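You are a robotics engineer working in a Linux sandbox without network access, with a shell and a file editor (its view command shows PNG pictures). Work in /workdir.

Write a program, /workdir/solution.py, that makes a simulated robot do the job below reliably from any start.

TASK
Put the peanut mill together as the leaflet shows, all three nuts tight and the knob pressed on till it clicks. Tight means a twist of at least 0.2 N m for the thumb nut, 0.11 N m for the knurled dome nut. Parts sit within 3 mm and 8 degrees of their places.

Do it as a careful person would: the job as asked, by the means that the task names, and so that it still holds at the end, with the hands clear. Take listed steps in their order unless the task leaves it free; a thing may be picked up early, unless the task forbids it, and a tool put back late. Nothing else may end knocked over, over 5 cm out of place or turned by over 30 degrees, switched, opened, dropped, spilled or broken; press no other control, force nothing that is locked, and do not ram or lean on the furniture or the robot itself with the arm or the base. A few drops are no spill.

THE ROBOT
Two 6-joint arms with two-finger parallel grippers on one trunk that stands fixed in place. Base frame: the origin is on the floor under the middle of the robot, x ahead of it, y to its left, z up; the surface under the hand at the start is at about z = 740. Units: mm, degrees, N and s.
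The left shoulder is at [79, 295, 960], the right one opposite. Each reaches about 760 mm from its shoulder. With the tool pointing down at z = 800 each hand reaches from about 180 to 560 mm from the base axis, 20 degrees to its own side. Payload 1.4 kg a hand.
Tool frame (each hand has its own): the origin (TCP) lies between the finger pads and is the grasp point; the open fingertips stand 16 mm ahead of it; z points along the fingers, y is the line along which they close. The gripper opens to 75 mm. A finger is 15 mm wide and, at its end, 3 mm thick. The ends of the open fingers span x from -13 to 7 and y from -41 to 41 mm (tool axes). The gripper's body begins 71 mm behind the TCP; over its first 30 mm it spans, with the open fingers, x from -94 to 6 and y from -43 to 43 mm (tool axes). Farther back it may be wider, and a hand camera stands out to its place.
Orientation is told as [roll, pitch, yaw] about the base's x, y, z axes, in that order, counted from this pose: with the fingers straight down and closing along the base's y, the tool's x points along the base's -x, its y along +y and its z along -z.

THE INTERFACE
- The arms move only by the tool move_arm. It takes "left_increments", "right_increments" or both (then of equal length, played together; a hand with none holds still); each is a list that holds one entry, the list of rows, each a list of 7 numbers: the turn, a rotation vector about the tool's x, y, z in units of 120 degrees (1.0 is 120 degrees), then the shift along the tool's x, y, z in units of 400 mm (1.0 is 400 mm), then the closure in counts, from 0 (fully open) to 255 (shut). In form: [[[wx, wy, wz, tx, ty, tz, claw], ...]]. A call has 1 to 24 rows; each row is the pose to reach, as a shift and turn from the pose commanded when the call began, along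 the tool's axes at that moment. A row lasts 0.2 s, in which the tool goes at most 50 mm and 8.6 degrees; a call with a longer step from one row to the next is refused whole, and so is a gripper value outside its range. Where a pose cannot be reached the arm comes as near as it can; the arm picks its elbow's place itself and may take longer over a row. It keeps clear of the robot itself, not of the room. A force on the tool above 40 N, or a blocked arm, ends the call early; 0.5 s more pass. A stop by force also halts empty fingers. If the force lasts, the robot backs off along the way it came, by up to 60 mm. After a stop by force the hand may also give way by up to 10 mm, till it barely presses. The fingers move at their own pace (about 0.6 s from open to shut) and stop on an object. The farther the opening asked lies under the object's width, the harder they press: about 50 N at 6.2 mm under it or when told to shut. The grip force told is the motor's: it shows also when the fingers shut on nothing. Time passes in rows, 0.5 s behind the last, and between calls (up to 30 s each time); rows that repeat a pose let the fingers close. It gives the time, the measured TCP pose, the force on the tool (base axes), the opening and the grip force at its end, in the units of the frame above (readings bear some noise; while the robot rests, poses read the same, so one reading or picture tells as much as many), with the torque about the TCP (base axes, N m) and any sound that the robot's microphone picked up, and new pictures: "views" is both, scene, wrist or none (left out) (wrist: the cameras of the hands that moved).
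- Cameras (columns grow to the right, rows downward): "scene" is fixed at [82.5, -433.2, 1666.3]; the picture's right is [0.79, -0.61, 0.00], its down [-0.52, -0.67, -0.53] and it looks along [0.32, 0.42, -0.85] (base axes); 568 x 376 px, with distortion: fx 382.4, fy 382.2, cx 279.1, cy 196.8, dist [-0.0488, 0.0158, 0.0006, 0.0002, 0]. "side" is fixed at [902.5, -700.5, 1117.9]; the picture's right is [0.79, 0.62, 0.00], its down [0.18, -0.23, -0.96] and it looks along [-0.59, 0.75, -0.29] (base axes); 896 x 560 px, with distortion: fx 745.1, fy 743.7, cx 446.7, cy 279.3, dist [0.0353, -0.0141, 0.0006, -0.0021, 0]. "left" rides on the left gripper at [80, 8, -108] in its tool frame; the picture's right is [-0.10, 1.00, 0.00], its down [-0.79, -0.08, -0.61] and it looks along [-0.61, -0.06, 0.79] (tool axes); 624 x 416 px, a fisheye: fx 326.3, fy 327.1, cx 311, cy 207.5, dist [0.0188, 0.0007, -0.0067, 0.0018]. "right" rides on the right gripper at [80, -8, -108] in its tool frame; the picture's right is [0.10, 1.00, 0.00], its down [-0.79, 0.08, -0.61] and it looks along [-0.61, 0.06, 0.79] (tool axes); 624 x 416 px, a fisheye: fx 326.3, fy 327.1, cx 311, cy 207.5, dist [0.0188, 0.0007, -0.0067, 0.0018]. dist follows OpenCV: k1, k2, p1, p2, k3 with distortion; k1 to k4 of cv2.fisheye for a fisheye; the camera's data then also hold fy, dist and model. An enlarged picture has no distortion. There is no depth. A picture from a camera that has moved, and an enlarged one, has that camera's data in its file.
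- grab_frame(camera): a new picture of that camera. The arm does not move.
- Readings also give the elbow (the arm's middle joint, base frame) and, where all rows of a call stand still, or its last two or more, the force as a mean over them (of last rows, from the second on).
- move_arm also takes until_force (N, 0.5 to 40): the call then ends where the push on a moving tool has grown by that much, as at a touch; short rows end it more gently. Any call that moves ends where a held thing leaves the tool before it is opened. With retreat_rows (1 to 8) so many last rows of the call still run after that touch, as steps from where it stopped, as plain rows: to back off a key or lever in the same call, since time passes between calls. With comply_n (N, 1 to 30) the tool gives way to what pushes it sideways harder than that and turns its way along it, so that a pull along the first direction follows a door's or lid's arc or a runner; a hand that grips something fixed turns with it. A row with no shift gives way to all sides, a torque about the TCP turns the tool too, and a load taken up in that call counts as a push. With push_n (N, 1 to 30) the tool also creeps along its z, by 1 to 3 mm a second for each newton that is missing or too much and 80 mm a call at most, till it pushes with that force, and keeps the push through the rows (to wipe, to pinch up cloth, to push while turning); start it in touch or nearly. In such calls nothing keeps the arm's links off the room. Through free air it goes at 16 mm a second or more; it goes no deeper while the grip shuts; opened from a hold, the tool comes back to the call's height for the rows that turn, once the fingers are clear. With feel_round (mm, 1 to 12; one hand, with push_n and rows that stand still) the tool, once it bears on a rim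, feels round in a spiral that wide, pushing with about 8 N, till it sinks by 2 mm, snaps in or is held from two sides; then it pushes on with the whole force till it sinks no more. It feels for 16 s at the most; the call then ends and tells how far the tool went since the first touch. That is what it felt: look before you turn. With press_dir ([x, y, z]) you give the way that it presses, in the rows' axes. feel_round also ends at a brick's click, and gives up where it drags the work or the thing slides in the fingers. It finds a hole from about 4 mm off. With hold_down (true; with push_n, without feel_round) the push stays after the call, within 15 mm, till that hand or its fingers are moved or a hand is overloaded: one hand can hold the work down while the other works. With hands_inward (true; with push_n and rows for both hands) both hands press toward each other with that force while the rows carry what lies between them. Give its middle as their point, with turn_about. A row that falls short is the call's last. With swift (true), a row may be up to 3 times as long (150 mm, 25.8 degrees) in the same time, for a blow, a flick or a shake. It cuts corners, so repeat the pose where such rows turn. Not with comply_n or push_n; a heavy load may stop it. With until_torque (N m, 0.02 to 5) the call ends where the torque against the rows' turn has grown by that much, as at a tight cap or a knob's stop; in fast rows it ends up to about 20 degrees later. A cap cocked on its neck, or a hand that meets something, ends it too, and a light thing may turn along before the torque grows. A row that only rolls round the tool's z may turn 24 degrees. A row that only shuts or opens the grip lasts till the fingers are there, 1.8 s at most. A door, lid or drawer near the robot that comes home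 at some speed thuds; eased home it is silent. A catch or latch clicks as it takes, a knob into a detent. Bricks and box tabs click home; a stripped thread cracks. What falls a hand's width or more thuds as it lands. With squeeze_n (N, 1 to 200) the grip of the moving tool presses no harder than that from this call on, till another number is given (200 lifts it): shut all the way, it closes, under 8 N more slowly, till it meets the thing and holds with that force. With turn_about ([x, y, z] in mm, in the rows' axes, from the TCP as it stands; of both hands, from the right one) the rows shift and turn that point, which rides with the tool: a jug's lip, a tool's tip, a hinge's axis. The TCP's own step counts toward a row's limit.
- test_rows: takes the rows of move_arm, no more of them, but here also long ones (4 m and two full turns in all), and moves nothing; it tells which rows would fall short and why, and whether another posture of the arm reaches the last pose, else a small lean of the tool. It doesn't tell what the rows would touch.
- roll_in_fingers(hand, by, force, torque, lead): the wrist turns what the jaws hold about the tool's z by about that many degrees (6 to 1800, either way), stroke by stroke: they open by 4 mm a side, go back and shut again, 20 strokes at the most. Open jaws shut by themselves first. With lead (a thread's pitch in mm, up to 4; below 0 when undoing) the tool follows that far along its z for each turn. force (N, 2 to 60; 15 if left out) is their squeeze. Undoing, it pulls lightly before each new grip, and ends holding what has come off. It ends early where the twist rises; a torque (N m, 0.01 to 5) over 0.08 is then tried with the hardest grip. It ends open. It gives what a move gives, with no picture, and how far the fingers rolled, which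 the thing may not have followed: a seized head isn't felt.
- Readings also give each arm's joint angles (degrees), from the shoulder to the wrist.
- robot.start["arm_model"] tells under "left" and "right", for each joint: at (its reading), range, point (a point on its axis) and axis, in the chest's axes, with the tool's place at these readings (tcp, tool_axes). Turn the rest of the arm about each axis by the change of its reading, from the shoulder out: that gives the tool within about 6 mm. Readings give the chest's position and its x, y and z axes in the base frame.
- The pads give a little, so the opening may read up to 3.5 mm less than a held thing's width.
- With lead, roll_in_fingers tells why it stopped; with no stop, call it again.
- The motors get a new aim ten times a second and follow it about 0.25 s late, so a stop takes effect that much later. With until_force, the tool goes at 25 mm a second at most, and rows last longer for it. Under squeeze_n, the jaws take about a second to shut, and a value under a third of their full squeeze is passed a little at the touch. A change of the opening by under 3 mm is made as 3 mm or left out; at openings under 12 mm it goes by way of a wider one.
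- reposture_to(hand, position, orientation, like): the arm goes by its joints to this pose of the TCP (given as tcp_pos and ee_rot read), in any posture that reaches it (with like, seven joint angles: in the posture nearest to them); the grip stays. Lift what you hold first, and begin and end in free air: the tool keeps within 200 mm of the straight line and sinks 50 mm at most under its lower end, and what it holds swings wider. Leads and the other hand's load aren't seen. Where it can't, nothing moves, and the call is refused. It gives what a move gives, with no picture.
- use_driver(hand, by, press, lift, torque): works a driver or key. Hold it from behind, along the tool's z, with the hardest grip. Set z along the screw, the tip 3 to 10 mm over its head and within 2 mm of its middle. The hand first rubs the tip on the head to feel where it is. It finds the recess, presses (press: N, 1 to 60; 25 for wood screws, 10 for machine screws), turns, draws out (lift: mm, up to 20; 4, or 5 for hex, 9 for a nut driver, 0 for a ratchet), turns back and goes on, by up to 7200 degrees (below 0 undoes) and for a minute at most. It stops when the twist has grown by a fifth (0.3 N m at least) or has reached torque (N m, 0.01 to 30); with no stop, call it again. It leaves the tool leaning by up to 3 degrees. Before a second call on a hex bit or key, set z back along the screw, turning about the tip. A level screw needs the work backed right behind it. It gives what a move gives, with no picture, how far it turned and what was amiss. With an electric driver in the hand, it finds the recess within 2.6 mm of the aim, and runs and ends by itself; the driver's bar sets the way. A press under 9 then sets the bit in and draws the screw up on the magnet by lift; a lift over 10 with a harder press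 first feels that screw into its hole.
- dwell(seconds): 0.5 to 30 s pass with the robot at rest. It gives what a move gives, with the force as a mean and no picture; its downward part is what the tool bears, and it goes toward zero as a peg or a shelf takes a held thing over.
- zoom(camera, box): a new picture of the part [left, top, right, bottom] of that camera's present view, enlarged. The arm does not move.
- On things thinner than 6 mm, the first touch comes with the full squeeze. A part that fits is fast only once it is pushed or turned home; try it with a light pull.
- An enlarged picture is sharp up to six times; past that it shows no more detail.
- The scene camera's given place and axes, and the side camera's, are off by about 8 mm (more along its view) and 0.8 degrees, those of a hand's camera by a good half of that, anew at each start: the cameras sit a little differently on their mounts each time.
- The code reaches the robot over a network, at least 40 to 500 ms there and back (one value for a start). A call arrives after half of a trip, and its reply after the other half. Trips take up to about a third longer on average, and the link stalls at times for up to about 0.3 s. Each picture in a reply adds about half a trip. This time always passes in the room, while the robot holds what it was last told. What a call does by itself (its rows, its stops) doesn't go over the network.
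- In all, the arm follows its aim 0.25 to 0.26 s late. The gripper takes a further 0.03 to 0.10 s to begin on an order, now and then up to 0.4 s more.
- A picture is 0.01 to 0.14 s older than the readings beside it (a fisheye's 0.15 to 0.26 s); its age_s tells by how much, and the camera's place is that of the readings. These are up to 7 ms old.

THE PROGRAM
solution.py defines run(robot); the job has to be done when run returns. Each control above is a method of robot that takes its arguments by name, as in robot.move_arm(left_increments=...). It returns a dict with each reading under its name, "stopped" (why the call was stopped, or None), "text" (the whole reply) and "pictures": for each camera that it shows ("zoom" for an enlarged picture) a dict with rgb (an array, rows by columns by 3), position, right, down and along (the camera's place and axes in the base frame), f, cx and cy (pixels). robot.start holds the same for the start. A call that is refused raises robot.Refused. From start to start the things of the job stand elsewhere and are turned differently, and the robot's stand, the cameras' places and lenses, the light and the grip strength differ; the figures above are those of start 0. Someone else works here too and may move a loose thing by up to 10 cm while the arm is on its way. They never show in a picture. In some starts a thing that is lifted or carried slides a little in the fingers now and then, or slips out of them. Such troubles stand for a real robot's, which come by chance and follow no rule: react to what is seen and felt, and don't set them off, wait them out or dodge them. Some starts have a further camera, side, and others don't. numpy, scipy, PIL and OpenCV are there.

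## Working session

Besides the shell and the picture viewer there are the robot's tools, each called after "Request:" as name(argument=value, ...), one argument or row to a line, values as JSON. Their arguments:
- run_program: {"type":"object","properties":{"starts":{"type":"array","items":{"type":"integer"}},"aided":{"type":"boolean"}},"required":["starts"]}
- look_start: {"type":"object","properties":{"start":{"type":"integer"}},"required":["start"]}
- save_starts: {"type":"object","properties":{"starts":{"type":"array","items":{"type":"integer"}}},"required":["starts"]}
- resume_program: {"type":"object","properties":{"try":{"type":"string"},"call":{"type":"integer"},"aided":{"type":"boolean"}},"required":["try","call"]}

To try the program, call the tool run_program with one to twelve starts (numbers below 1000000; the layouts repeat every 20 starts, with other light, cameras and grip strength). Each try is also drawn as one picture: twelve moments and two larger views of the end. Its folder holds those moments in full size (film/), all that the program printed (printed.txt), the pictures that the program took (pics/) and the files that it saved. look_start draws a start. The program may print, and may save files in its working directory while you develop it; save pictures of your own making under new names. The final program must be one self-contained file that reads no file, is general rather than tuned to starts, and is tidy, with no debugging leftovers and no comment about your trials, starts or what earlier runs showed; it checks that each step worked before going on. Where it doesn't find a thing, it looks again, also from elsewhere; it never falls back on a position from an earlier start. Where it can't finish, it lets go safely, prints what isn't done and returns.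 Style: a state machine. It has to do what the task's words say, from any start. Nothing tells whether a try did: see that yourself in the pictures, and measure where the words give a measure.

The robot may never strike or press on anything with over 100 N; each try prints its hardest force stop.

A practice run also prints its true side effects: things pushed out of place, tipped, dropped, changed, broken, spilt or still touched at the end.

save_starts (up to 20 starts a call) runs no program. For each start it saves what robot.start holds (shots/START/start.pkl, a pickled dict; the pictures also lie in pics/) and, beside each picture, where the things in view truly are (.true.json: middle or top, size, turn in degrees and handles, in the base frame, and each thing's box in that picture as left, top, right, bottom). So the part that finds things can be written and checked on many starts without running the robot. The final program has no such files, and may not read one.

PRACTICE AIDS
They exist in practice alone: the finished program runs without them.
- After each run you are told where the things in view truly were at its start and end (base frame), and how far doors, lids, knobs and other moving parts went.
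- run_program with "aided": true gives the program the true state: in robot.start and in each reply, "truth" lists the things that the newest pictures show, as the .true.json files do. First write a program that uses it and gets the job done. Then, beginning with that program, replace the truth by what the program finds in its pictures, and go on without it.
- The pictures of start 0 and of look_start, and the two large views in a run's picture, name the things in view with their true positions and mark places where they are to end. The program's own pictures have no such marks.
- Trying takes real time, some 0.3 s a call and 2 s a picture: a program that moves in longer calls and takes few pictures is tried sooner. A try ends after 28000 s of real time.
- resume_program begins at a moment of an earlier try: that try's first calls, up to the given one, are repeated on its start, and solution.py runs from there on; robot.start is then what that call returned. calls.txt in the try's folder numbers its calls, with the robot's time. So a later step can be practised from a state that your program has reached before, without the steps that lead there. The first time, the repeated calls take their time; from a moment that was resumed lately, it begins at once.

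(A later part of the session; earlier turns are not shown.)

```bash
cd /workdir; ls runs | tail -15; ls runs/030_start136 | head -80; wc -l dev/src/*.py
```

```text
028_start24
028_start4
029_start4
030_start120
030_start121
030_start122
030_start123
030_start124
030_start125
030_start126
030_start127
030_start135
030_start136
030_start137
030_start138
0078_survey_left.pkl
0084_measure_seal.pkl
0090_measure_nut.pkl
0096_measure_deck.pkl
0102_measure_ring.pkl
0108_measure_shaft.pkl
0114_measure_cup.pkl
0120_measure_auger.pkl
0142_survey_right.pkl
0148_measure_hopper.pkl
0154_measure_spacer.pkl
0160_measure_lid.pkl
0166_measure_knob.pkl
0172_measure_nut.pkl
0178_measure_crank.pkl
0184_measure_dome.pkl
0237_pre_cup.jpg
0253_cup.jpg
0258_cup.jpg
0262_cup.jpg
0272_look.jpg
0272_seated_cup.jpg
0277_pre_deck.jpg
0292_deck.jpg
0298_deck.jpg
0302_deck.jpg
0318_look.jpg
0318_seated_deck.jpg
0323_pre_ring.jpg
0341_ring.jpg
0346_ring.jpg
0350_ring.jpg
0361_look.jpg
0361_seated_ring.jpg
0366_pre_shaft.jpg
0382_shaft.jpg
0387_shaft.jpg
0391_shaft.jpg
0395_shaft.jpg
0407_look.jpg
0407_seated_shaft.jpg
0412_pre_auger.jpg
0432_auger.jpg
0437_auger.jpg
0440_auger.jpg
0461_look.jpg
0461_seated_auger.jpg
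0466_pre_seal.jpg
0482_seal.jpg
0486_seal.jpg
0490_seal.jpg
0494_seal.jpg
0504_look.jpg
0504_seated_seal.jpg
0535_survey_right.pkl
0541_measure_hopper.pkl
0570_survey_right.pkl
0576_measure_hopper.pkl
0602_survey_right.pkl
0608_measure_hopper.pkl
calls.log
calls.txt
film
film.png
notes.log
pics
printed.txt
solution.py
state_0.pkl
state_184.pkl
state_232.pkl
state_242.pkl
state_270.pkl
state_272.pkl
state_282.pkl
state_316.pkl
state_318.pkl
state_331.pkl
state_359.pkl
state_361.pkl
   123 dev/src/a_geom.py
   224 dev/src/b_shapes.py
    46 dev/src/c_hand.py
    33 dev/src/c_parts.py
   235 dev/src/d_vision.py
   213 dev/src/e_arm.py
   179 dev/src/f_scene.py
   163 dev/src/g_look.py
   272 dev/src/h_plan.py
   264 dev/src/i_find.py
   352 dev/src/j_work.py
   244 dev/src/k_fasten.py
   195 dev/src/l_job.py
  2543 total
```

```bash
cd /workdir/dev; cat src/f_scene.py src/h_plan.py; cat lib.py
```

```text
# ----------------------------------------------------------------------------
# What is known of the room, and ways through it.
# ----------------------------------------------------------------------------

TABLE = 740.0
WORKPLACE = np.array([520.0, -25.0, TABLE])
CHEST = Shape([Slab(-100, 125, 720, 1, 700, 905)] + [Slab(0, 115, 110, 1, 900, 1010, y) for y in (-300, 300)], pitch=30)
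# Spaces that the arms keep out of: high by the wall, behind the boards, and low over the table till it is charted.
OVERHEAD = Shape([Slab(-800, 800, 400, 1, 1170, 1500, 835)], pitch=60)
BEHIND = Shape([Slab(235, 600, 1600, 1, TABLE, TABLE + 300)], pitch=60)
UNCHARTED = Shape([Slab(200, 900, 1400, 1, TABLE, TABLE + 125)], pitch=60)


class Thing:
    """`T` is None while it is held or missing. `lift` is how far a fitted part is over its seat."""

    def __init__(self, name):
        self.name, self.kind = name, name if name in SHAPES else name.split()[-1]
        self.shape, self.T, self.lift = SHAPES[self.kind], None, 0.0
        self.brought = self.fitted = self.done = name == "stand"

    @property
    def middle(self):
        return apply(self.T, self.shape.middle)


def resting(shape, R, point, height=TABLE + 9):
    """The pose in which a shape rests at a height, with its middle over a point."""
    return pose(R, [*(point - R @ shape.middle)[:2], height - (shape.rim @ R[2]).min()])


def carried(T, balls):
    return np.c_[apply(T, balls[:, :3]), balls[:, 3]]


def arm_balls(arm, T):
    """Balls that cover the forearm and the wrist when the tool is at a pose."""
    elbow, wrist, _ = arm.links(arm.solve(T))
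    centres = np.vstack([np.linspace(elbow, wrist[:3, 3], 5), apply(wrist, [(0, 0, WRIST), (-60, 0, WRIST)])])
    return np.c_[centres, np.full(len(centres), 44.0)]


def gaps(balls, bodies, enough=40.0):
    """The gaps between balls and the table, and each of the (shape, pose) pairs, up to `enough`."""
    found = [(balls[:, 2] - balls[:, 3]).min() - TABLE]
    for shape, T in bodies:
        local = apply(inv(T), balls[:, :3])
        near = np.maximum(shape.low - local, local - shape.high).max(1) - balls[:, 3] < enough + 4
        found.append((shape.distance(local[near]) - balls[near, 3]).min() if near.any() else enough)
    return np.minimum(found, enough)


class Balls:
    """Balls as an obstacle."""

    def __init__(self, balls):
        self.balls = balls
        self.low, self.high = (balls[:, :3] - balls[:, 3:]).min(0), (balls[:, :3] + balls[:, 3:]).max(0)

    def distance(self, P):
        return (cdist(P, self.balls[:, :3]) - self.balls[:, 3]).min(1)


def arm_body(arm, T, opening=FULL_OPENING):
    """An arm as an obstacle for the other one."""
    hand = gripper_balls(round(opening))
    hand = np.vstack([hand[:-13:9], hand[-13:]]) + [0, 0, 0, 12]
    return Balls(np.vstack([carried(T, hand), arm_balls(arm, T) + [0, 0, 0, 12]])), np.eye(4)


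class Scene:
    def __init__(self, robot):
        self.robot = robot
        self.arms = [Arm(robot, "left"), Arm(robot, "right")]
        self.things = {name: Thing(name) for name in ("stand", "left board", "right board", *SEATS)}
        self.stand, *self.boards = list(self.things.values())[:3]
        self.furniture = [(CHEST, np.eye(4)), (OVERHEAD, pose(p=[500, -125, 0])), (UNCHARTED, np.eye(4))]

    def charted(self):
        self.furniture[1:] = [(shape, pose(p=self.between_boards * [1, 1, 0])) for shape in (OVERHEAD, BEHIND)]

    def other(self, arm):
        return self.arms[arm is self.arms[0]]

    @property
    def between_boards(self):
        return np.mean([board.T[:3, 3] for board in self.boards], axis=0)

    @property
    def clicked(self):
        return any(arm.clicked for arm in self.arms)

    @property
    def mill(self):
        return [thing for thing in self.things.values() if thing.fitted]

    def bodies(self, *left_out):
        return [(t.shape, t.T) for t in self.things.values() if t.T is not None and t not in left_out]

    def obstacles(self, arm, *left_out):
        other = self.other(arm)
        load = [(other.held.shape, other.T @ other.grip)] if other.held and other.held not in left_out else []
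        return self.bodies(*left_out) + self.furniture + [arm_body(other, other.T, other.opening)] + load

    def clearances(self, arm, T, obstacles, opening=None, loaded=True):
        """The gaps round an arm, with what it holds, at a pose."""
        balls = [carried(T, gripper_balls(round(opening or arm.opening))), arm_balls(arm, T)]
        if arm.held and loaded:
            balls.append(carried(T @ arm.grip, arm.held.shape.balls))
        return gaps(np.vstack(balls), obstacles)

    def clearance(self, arm, T, obstacles, opening=None, loaded=True):
        return self.clearances(arm, T, obstacles, opening, loaded).min()

    def raised(self, arm, T, height):
        """A posture over a pose, drawn back as far as the arm's reach demands."""
        if height <= T[2, 3]:
            return arm.joints_for(T)
        T = shifted(T, UP * (height - T[2, 3]))
        back = -unit((T[:3, 3] - arm.shoulder) * [1, 1, 0])
        return next((arm.joints_for(shifted(T, back * d)) for d in (0, 15, -15, 30, -30, 60, -60, 100, 150)
                     if arm.slack(shifted(T, back * d)) > 0), None)

    def passable(self, arm, route, obstacles, ends, margin):
        """Whether a route keeps the margin, which for each obstacle may shrink toward its gaps at the two ends."""
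        for here, there in zip(route, route[1:]):
            distance, angle = gap(arm.pose_at(here), arm.pose_at(there))
            count = int(max(distance / 16, angle / (6 * DEG))) + 1
            for k in sorted(range(1, count + 1), key=lambda k: k * 0.618 % 1):
                T = arm.pose_at(here + (there - here) * k / count)
                needed = np.minimum(*(least - 1.5 + min(margin / 75, 0.12) * gap(T, end)[0] for end, least in ends))
                if (self.clearances(arm, T, obstacles) < np.minimum(needed, margin)).any():
                    return False
        return True

    def route(self, arm, goal):
        obstacles = self.obstacles(arm)
        ends = [(T, self.clearances(arm, T, obstacles)) for T in (arm.T, goal)]
        lowest = min(arm.T[2, 3], goal[2, 3])
        detours = [[], [arm.joints_for(rest_pose(arm))]]
        for margin, detour, height in product((20, 9, 3), detours, [0, *np.arange(lowest + 40, 1090, 40)]):
            vias = [self.raised(arm, T, height) for T in (arm.T, goal)]
            if any(q is None for q in vias):
                continue
            route = [arm.q, vias[0], *detour, vias[1], arm.joints_for(goal)]
            route = [q for q, after in zip(route, route[1:]) if norm(q - after) > 0.01] + route[-1:]
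            if self.passable(arm, route, obstacles, ends, margin):
                return route[1:] or route
        return None

    def travel(self, arm, goal):
        arm.bias = np.eye(4)
        if not arm.held:
            arm.trim = np.zeros(6)
        if gap(arm.T, goal)[0] < 6 and gap(arm.T, goal)[1] < 2 * DEG:
            return
        route, other = self.route(arm, goal), self.other(arm)
        crowded = self.clearances(arm, goal, [arm_body(other, other.T, other.opening)])[1] < 9
        barred = not route or crowded or arm.held and not arm.reaches(arm.aims_along(route))
        if barred and not other.hold and (aside := self.route(other, rest_pose(other))):
            other.sweep(aside)
            route = self.route(arm, goal)
        if not route:
            raise Trouble(f"no free way for the {arm.name} arm")
        arm.sweep(route)

    def come_to_rest(self, arm):
        """Waits after a long move, which takes longer to die down with a straight elbow."""
        if arm.swaying:
            self.robot.dwell(seconds=1.5 if arm.q[2] < 55 * DEG else 0.5)
            arm.swaying = False

    def park(self):
        for arm in sorted(self.arms, key=lambda arm: -arm.T[2, 3]):
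            self.travel(arm, rest_pose(arm))


def rest_pose(arm):
    return pose(tool_axes(0, 20 * DEG), [340, 370 * arm.side, 980])
# ----------------------------------------------------------------------------
# Where the parts go, and how to hold them.
# ----------------------------------------------------------------------------


@dataclass
class Seat:
    """A part's place on its base. The lifts are heights over that place."""

    base: str
    z: float
    entry: float  # the lift at which a close fit begins
    rest: float = 0.0  # the lift at which the hand lets go
    clear: float = 0.0  # the lift that clears the shaft, if that is more than the entry
    x: float = 0.0
    keyed: bool = False  # whether it has to line up with the stand
    loose: float = 0.0  # the lift at which it stays till it is fastened
    socket: object = None  # the Seat of a second fit that begins farther down

    @property
    def hover(self):
        return max(self.entry, self.clear) + 14


SEATS = {
    "cup": Seat("stand", 10.5, 3.3),
    "deck": Seat("stand", 70, 46, keyed=True),
    "ring": Seat("deck", 10, 10, rest=1.5),
    "shaft": Seat("deck", 0, 10, clear=30),
    "auger": Seat("shaft", 28, 93),
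    "seal": Seat("ring", 10, 10, rest=3, clear=101),
    "hopper": Seat("stand", 94, 22, clear=97, keyed=True),
    "left nut": Seat("stand", 99.5, 16.5, rest=8, x=POST_X, loose=8),
    "right nut": Seat("stand", 99.5, 16.5, rest=8, x=-POST_X, loose=8),
    "lid": Seat("shaft", 69, 52, socket=Seat("hopper", 45, 5.6)),
    "spacer": Seat("shaft", 93, 28, rest=3),
    "crank": Seat("shaft", 98, 23),
    "dome": Seat("shaft", 111.2, 9.8, rest=6.3, loose=6),
    "knob": Seat("crank", 5, 17.6, rest=4, x=PIN_X, loose=1.5),
}
DROOP = 3 * DEG  # of the crank, on its loose hexagon
REVERSIBLE = ("ring", "auger", "seal", "spacer")


@dataclass
class Hold:
    """The fingers close on a part at `height` on its axis, with the point `pad` (tool x and z)."""

    width: float
    height: float
    pad: tuple
    x: float = 0.0
    squeeze: float = 200.0
    inside: bool = False
    shut: float = 0.0
    roll: float = 0.0  # degrees by which that axis is laid over about the part's x axis
    spins: range = range(0, 360, 15)

    @property
    def point(self):
        return np.array([self.x, 0, self.height])

    def tool(self, spin, tilt):
        """The tool's pose in the part's frame."""
        R = rx(self.roll * DEG) @ tool_axes(spin, tilt)
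        return pose(R, self.point - R @ [self.pad[0], 0, self.pad[1]])

    @property
    def narrowest(self):
        return min(self.shut or self.width, self.width)

    def opening(self, spare):
        return self.width - spare if self.inside else min(self.width + spare, FULL_OPENING)


HOLDS = {
    "post": Hold(16.4, 46, (-2, 3)),
    "pin": Hold(8, 12.5, (0.5, 8)),
    "cup": Hold(52, 38, (-2, 3), squeeze=20),
    "deck": Hold(34, 17.8, (2, 12), inside=True, shut=60),
    "ring": Hold(40, 16.5, (1.5, 11)),
    "shaft": Hold(8, 80, (-2, 3)),
    "auger": Hold(20, 19.5, (-2, 9)),
    "seal": Hold(54.3, 2, (4, 12.5), shut=35),
    "hopper": Hold(60.2, 40, (-2, 3)),
    "nut": Hold(27, 10.5, (1, 10.5)),
    "lid": Hold(22, 19.5, (1, 10.5)),
    "spacer": Hold(20, 3, (3, 12)),
    "crank": Hold(21.8, 9, (1.5, 11)),
    "dome": Hold(24.4, 8.5, (1.5, 11.5)),
    "knob": Hold(27.3, 26, (0, 7)),
}
ALONG = range(0, 360, 180)
OTHER_HOLDS = {
    "deck": [Hold(55.6, 12, (1, 10), spins=ALONG)],
    "shaft": [Hold(8, 55, (2, 11))],
    "hopper": [Hold(60.2, 28, (0, 7))],
    "lid": [Hold(60, 9, (2, 11))],
    "crank": [Hold(5, 2.5, (1, 11), x=30, roll=roll, spins=ALONG) for roll in (90, -90)] + [Hold(12, 4, (2, 12), x=30, spins=ALONG)],
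}


def design_pose(scene, thing):
    """Where a fitted part is if all parts under it sit just as they should. Only the crank droops, and the knob with it."""
    if thing is scene.stand:
        return thing.T
    seat = SEATS[thing.name]
    base = scene.things[seat.base].T if thing.kind == "knob" else design_pose(scene, scene.things[seat.base])
    R = upright(inv(base) @ thing.T)[:3, :3] @ ry(DROOP * (thing.kind == "crank"))
    return base @ pose(R, [seat.x, 0, seat.z + thing.lift])


def seat_pose(scene, thing, lift=0.0, spin=0.0):
    """A part's pose over its seat: upright, and in line with the spot where the next fit begins."""
    seat = SEATS[thing.name]
    if seat.socket and lift < seat.entry / 2:
        seat = seat.socket
    mouth = apply(scene.things[seat.base].T, [seat.x, 0, seat.z + seat.entry])
    return pose(rz(heading(scene.stand.T[:, 0]) + spin), mouth + UP * (lift - seat.entry))


def backed(T, distance, hold=None):
    """A tool pose, drawn back from what it holds."""
    return shifted(T, distance * (0.6 * UP if hold and hold.inside else -T[:3, 2]))


def comfort(arm, *poses):
    """From 0 at the joints' limits to 1 well inside them; below 0 out of reach."""
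    return min(min(arm.slack(T) for T in poses) / (35 * DEG), 1.0)


@dataclass
class Grasp:
    score: float
    arm: Arm
    hold: Hold
    tool: np.ndarray  # in the part's frame
    opening: float
    spin: float = 0.0  # of the part on its seat
    rest: float = 0.0
    stopover: np.ndarray = None  # the pose in which to set the part down if it cannot go to its seat at once


def pick_room(scene, arm, hold, goal, obstacles):
    """The best opening with which to reach round a part, and the gap that is left."""
    shut = scene.clearance(arm, goal, obstacles, hold.narrowest - 0.15 * (hold.width - hold.narrowest))

    def least(spare):
        gaps = [scene.clearance(arm, backed(goal, d, hold), obstacles, hold.opening(spare)) - d / 15 for d in (0, 12, 25, 45)]
        return min(*gaps, shut, spare / 4)

    return max((round(least(spare), 1), hold.opening(spare)) for spare in (16, 10, 6)) if shut > 0.4 else (shut, 0.0)


def fits_round(thing, hold, tool):
    fingers = carried(tool, gripper_balls(round(hold.width + 3)))
    return hold.inside or (thing.shape.distance(fingers[:, :3]) - fingers[:, 3]).min() > 0.3


def pick_options(scene, thing, T, hold, steepest):
    """All ways to take a part at pose T, with the tool at most `steepest` degrees off the hold's axis, best first."""
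    tilts = range(30, 56, 5) if hold.inside else [*range(-165, 20, 15), *range(20, 51, 5), *range(60, 181, 10)]
    obstacles, options = scene.bodies(thing) + scene.furniture, []
    for arm, tilt, spin in product(scene.arms, [t for t in tilts if abs(t) <= steepest], hold.spins):
        goal = T @ hold.tool(spin * DEG, tilt * DEG)
        if goal[2, 2] < -0.5 and (ease := comfort(arm, goal)) > 0:
            ease = min(ease, comfort(arm, backed(goal, 45, hold), shifted(goal, 30 * UP)))
            if ease > 0:
                across = max(-arm.side * goal[1, 3] - 50, 0)
                awkward = abs(tilt - 35) / 25 + 0.5 * abs(arm.joints_for(goal)[5]) + abs(goal[2, 1]) + across / 30
                options.append((3 * ease - awkward, arm, goal))
    for score, arm, goal in best_first(options):
        for rise in (0, 2, 3.5) if fits_round(thing, hold, inv(T) @ goal) else ():
            least, opening = pick_room(scene, arm, hold, shifted(goal, rise * UP), obstacles)
            if least > 0.4:
                yield Grasp(score + least - rise, arm, hold, inv(T) @ shifted(goal, rise * UP), opening)
                break


def plan_seating(scene, thing, grasp):
    """Fills in the best way to bring a part that is held so to its seat. Returns whether there is one."""
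    arm, hold, seat = grasp.arm, grasp.hold, SEATS[thing.name]
    obstacles, options = scene.bodies(thing) + scene.furniture, []
    for spin in np.arange(0, 360, 180 if seat.keyed else 15) * DEG:
        top, bottom = (seat_pose(scene, thing, lift, spin) @ grasp.tool for lift in (seat.hover + 10, seat.rest))
        if (ease := comfort(arm, top)) > 0.15 and (ease := min(ease, comfort(arm, bottom, backed(bottom, 45, hold)))) > 0.15:
            options.append((4 * ease - abs(arm.joints_for(top)[5]), spin, bottom))
    for (score, spin, bottom), drop in product(best_first(options)[:5], np.arange(0, max(seat.entry - seat.rest - 45, 1), 8)):
        if scene.clearance(arm, shifted(bottom, UP * (drop + 3)), obstacles, hold.opening(10)) > 1.5 + 5 * (drop > 0):
            grasp.score, grasp.spin, grasp.rest = grasp.score + score - drop / 10, spin, seat.rest + drop
            return True
    return False


def direct_grasps(scene, thing, T):
    """Grasps that take a part from pose T to its seat."""
    holds = [hold for hold in (HOLDS[thing.kind], *OTHER_HOLDS.get(thing.kind, ())) if not hold.roll]
    for hold in holds:
        found = False
        for grasp in pick_options(scene, thing, T, hold, 100):
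            if plan_seating(scene, thing, grasp):
                found = True
                yield grasp
        if found:
            return


def free_spots(scene, arm, thing):
    """The three best level places with room round them that an arm reaches well."""
    rims, spots = np.vstack([apply(T, shape.rim) for shape, T in scene.bodies(thing)]), []
    for point in shift_grid((100, 400, 0), 25) + scene.between_boards - [20, 0, 0]:
        edge = min(BOARD.flat_distance(apply(inv(board.T), point)) for board in scene.boards)
        point[2] += 9 * (edge < 0)
        over = (rims - point)[rims[:, 2] > point[2] + 2]
        space = min(abs(edge) + 15, (norm(over[:, :2], axis=1) - over[:, 2] / 2).min())
        spots.append((min(space - thing.shape.radius, 55) - abs(norm((point - arm.shoulder)[:2]) - 390) / 5, point))
    return [point for _, point in best_first(spots)[:3]]


def stopovers(scene, thing, grasp, spots, lean):
    """Poses at a lean, best first, in which a part that is held so can be let go just over the table."""
    arm, obstacles, options = grasp.arm, scene.bodies(thing) + scene.furniture, []
    for spin in np.array([0, np.pi]) - heading(grasp.tool[:, 1]) if thing.shape.round else [0.0]:
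        T = resting(thing.shape, rx(lean * DEG) @ rz(spin), np.zeros(3), 1.0)
        fingers = carried(T @ grasp.tool, gripper_balls(round(grasp.hold.opening(8))))
        drop = max(1.2 - (fingers[:, 2] - fingers[:, 3]).min(), 0)
        for spot, yaw in product(spots, np.arange(0, 360, 15) * DEG) if drop < 3 else ():
            place = pose(rz(yaw), spot + drop * UP) @ T
            goal = place @ grasp.tool
            if (ease := comfort(arm, goal, backed(goal, 45, grasp.hold), shifted(goal, 35 * UP))) > 0.1:
                options.append((4 * ease - 0.5 * abs(arm.joints_for(goal)[5]) - drop, place))
    for _, place in best_first(options):
        if scene.clearance(arm, place @ grasp.tool, obstacles, grasp.hold.opening(8), loaded=False) > 0.8:
            yield place


def resting_place(scene, thing, grasp):
    """A pose in which to put a held part back on the table."""
    spots = free_spots(scene, grasp.arm, thing)
    for lean in (95, 75, 55) if thing.kind == "shaft" else (0, 25, -25, 45, -45, 90, -90, 180):
        for place in stopovers(scene, thing, grasp, spots, lean):
            return place
    raise Trouble(f"there is no room to set the {thing.name} down")


def plan_stopover(scene, thing):
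    """A grasp that sets a part down so that it falls upright, or failing that, lays it on its side."""
    spots = {arm: free_spots(scene, arm, thing) for arm in scene.arms}
    grasps = best_first((grasp.score, grasp) for hold in (HOLDS[thing.kind], *OTHER_HOLDS.get(thing.kind, ()))
                        for grasp in pick_options(scene, thing, thing.T, hold, 180))
    leans = [0, 25, -25, 45, -45] + [90, -90, 97] * int(thing.shape.round or thing.T[2, 2] < -0.5)
    for lean, (_, grasp) in product(leans, grasps):
        for place in islice(stopovers(scene, thing, grasp, spots[grasp.arm], lean), 8):
            if abs(lean) < 50 or not thing.shape.round or any(direct_grasps(scene, thing, place)):
                grasp.stopover = place
                return grasp
    thing.T = None
    raise Trouble(f"no hand can take the {thing.name} as it seems to lie")


def plan_grasp(scene, thing, attempt=0):
    """The best grasp that takes a part from where it lies to its seat, or else a step toward it.

    Each further attempt gets another one.
    """
    flipped = thing.T @ about(thing.shape.middle, rx(np.pi))
    poses = [T for T in (thing.T, flipped) if T[2, 2] > -0.3] if thing.kind in REVERSIBLE else [thing.T]
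    plans = [(grasp.score, grasp, T) for T in poses for grasp in islice(direct_grasps(scene, thing, T), 30)]
    if not plans:
        return plan_stopover(scene, thing)
    _, grasp, thing.T = ranked(plans, 4 * attempt)
    return grasp
import glob,sys,pickle,time,os
sys.path.insert(0,'/workdir/dev')
for _f in sorted(glob.glob('/workdir/dev/src/*.py')): exec(compile(open(_f).read(),_f,'exec'))
from mont import mont
import kin
np.set_printoptions(precision=2,suppress=True,linewidth=190)
NAMES={'mill stand':'stand','catch cup':'cup','mill deck':'deck','burr ring':'ring','burr shaft':'shaft','feed auger':'auger','seal ring':'seal','mill hopper':'hopper','hopper lid':'lid','crank spacer':'spacer','mill crank':'crank','thumb nut':'nut','knurled dome nut':'dome','crank knob':'knob','burr board':'left board','crank board':'right board'}
def true_things(truth):
    out=[]
    for t in truth:
        n=NAMES.get(t['name'])
        if n in SHAPES and t['tilt']==0:
            R=rz(t['yaw']*DEG); c=np.array(t['centre'])-R@SHAPES[n].middle; c[2]=t['foot_top_z'][0]
            out.append((n,pose(R,c)))
    return out
def draw(view,items,scale=1,others=()):
    im=cv2.resize(view.rgb,None,fx=scale,fy=scale,interpolation=cv2.INTER_CUBIC) if scale!=1 else view.rgb.copy()
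    for shape,T in items:
        P,_=view.outline(shape,T,others)
        for u in (view.project(apply(T,P))+0.5)*scale-0.5: cv2.circle(im,(int(u[0]*16),int(u[1]*16)),14,(0,255,255),-1,cv2.LINE_AA,4)
    return im
def true_views(run):
    L=pickle.load(open(f'/workdir/runs/{run}/log.pkl','rb')); C=pickle.load(open(f'/workdir/runs/{run}/cams2.pkl','rb'))[1]; out=[]
    for l in L:
        if l['kind']=='pic' and l['cam'] in('left','right'):
            c=min(C,key=lambda c:norm(c['C'][:3,3]-l['position']))
            if norm(c['C'][:3,3]-l['position'])<3: v=View(l,Frame(c['Ct'])); v.tag=l['tag']; v.h=l['cam']; out.append(v)
    return out,list({(t['name'],tuple(t['centre'])):t for l in L for t in (l.get('truth') or [])}.values())
def load_survey(n):
    D=pickle.load(open(f'/workdir/runs/018_start{n}/survey.pkl','rb'))
    def un(d):
        v=View(d['pic'],Frame(d['T']),d['mount']); v.hands=[(gripper_shape(75),v.frame),(gripper_shape(75),Frame(d['other']))]; return v
    for k in list(D):
        if k in('left','right'): D[k]=[un(d) for d in D[k]]
        elif k[0]=='first': D[k]=un(D[k])
    return D
SURVEYS=[20,22,23,25,27,28,29,30,32,33,38,39]
def sheet(ims,cols,scale=1,flip=True):
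    ims=[cv2.resize(np.ascontiguousarray(i[::-1,::-1] if flip else i),None,fx=scale,fy=scale,interpolation=cv2.INTER_AREA) for i in ims]
    H,W=max(i.shape[0] for i in ims),max(i.shape[1] for i in ims); ims=[cv2.copyMakeBorder(i,0,H-i.shape[0],0,W-i.shape[1],0) for i in ims]; ims+=[0*ims[0]]*(-len(ims)%cols)
    cv2.imwrite('/workdir/m.png',np.vstack([np.hstack(ims[i:i+cols]) for i in range(0,len(ims),cols)])[...,::-1])
def unpack(d):
    p=dict(d['pic']); p['rgb']=cv2.imdecode(p['rgb'],1); v=View(p,Frame(d['T']),d['mount']); v.hands=[(gripper_shape(o),v.frame if i==0 else Frame(T)) for i,(o,T) in enumerate(d['hands'])]
    return mask_hands(v) if d['masked'] else v
def load_dump(f):
    D=pickle.load(open(f,'rb')); D['views']=[unpack(d) for d in D['views']]; return D
class Rb:
    def __init__(s,n=0): s.start=pickle.load(open(f'/workdir/shots/{n%20}/start.pkl','rb'))
def load_state(f):
    S=pickle.load(open(f,'rb')); sc=Scene(Rb())
    for name,d in S['things'].items(): vars(sc.things[name]).update(d)
    for a,d in zip(sc.arms,S['arms']): vars(a).update(d); a.held=a.held and sc.things[a.held]; a.hold=a.hold and Hold(**a.hold)
    if S['job'][1]: sc.charted()
    sc.truth=S['truth']; return sc
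cv2.setNumThreads(1)
def scatter(x,y,lx,ly,S=260):
    im=np.full((S,S,3),255,np.uint8)
    for k in range(5): im[min(k*S//4,S-1)]=im[:,min(k*S//4,S-1)]=100 if k%2==0 else 210
    for a,b in zip(x,y): cv2.circle(im,(int((a/lx+1)*S/2),int((1-b/ly)*S/2)),1,(0,0,200),-1)
    return im
def pic_file(run,call):
    "the picture taken by my call number"
    d=f'/workdir/runs/{run}'; C=[int(l.split()[0]) for l in open(d+'/calls.txt') if 'zoom' in l or 'grab' in l]
    F=sorted((f for f in os.listdir(d+'/pics') if f.endswith('png') and not f.startswith('000_')),key=lambda f:int(f.split('_')[0]))
    return d+'/pics/'+F[C.index(call)-(len(C)-len(F))]
def load_pic(run,call):
    import json
    f=pic_file(run,call); p=json.load(open(f[:-3]+'json')); p['rgb']=np.ascontiguousarray(cv2.imread(f)[...,::-1]); return p
def bright(im,g=0.7): return (255*(im/255)**g).astype(np.uint8)
def state(run,start,n):
    f=f'/workdir/runs/0{run}_start{start}/state_{n}.pkl'; sc=load_state(f); g=pickle.load(open(f,'rb'))['grasp']
    return sc,g and Grasp(**{**g,'arm':sc.arms[g['arm']=='right'],'hold':Hold(**g['hold'])})
def setp(a,p,r,o=None):
    a.read=pose(Rotation.from_euler('xyz',r,degrees=True).as_matrix()@DOWN,p); a.command=a.read.copy(); a.bias=np.eye(4); a.opening=o or a.opening
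```

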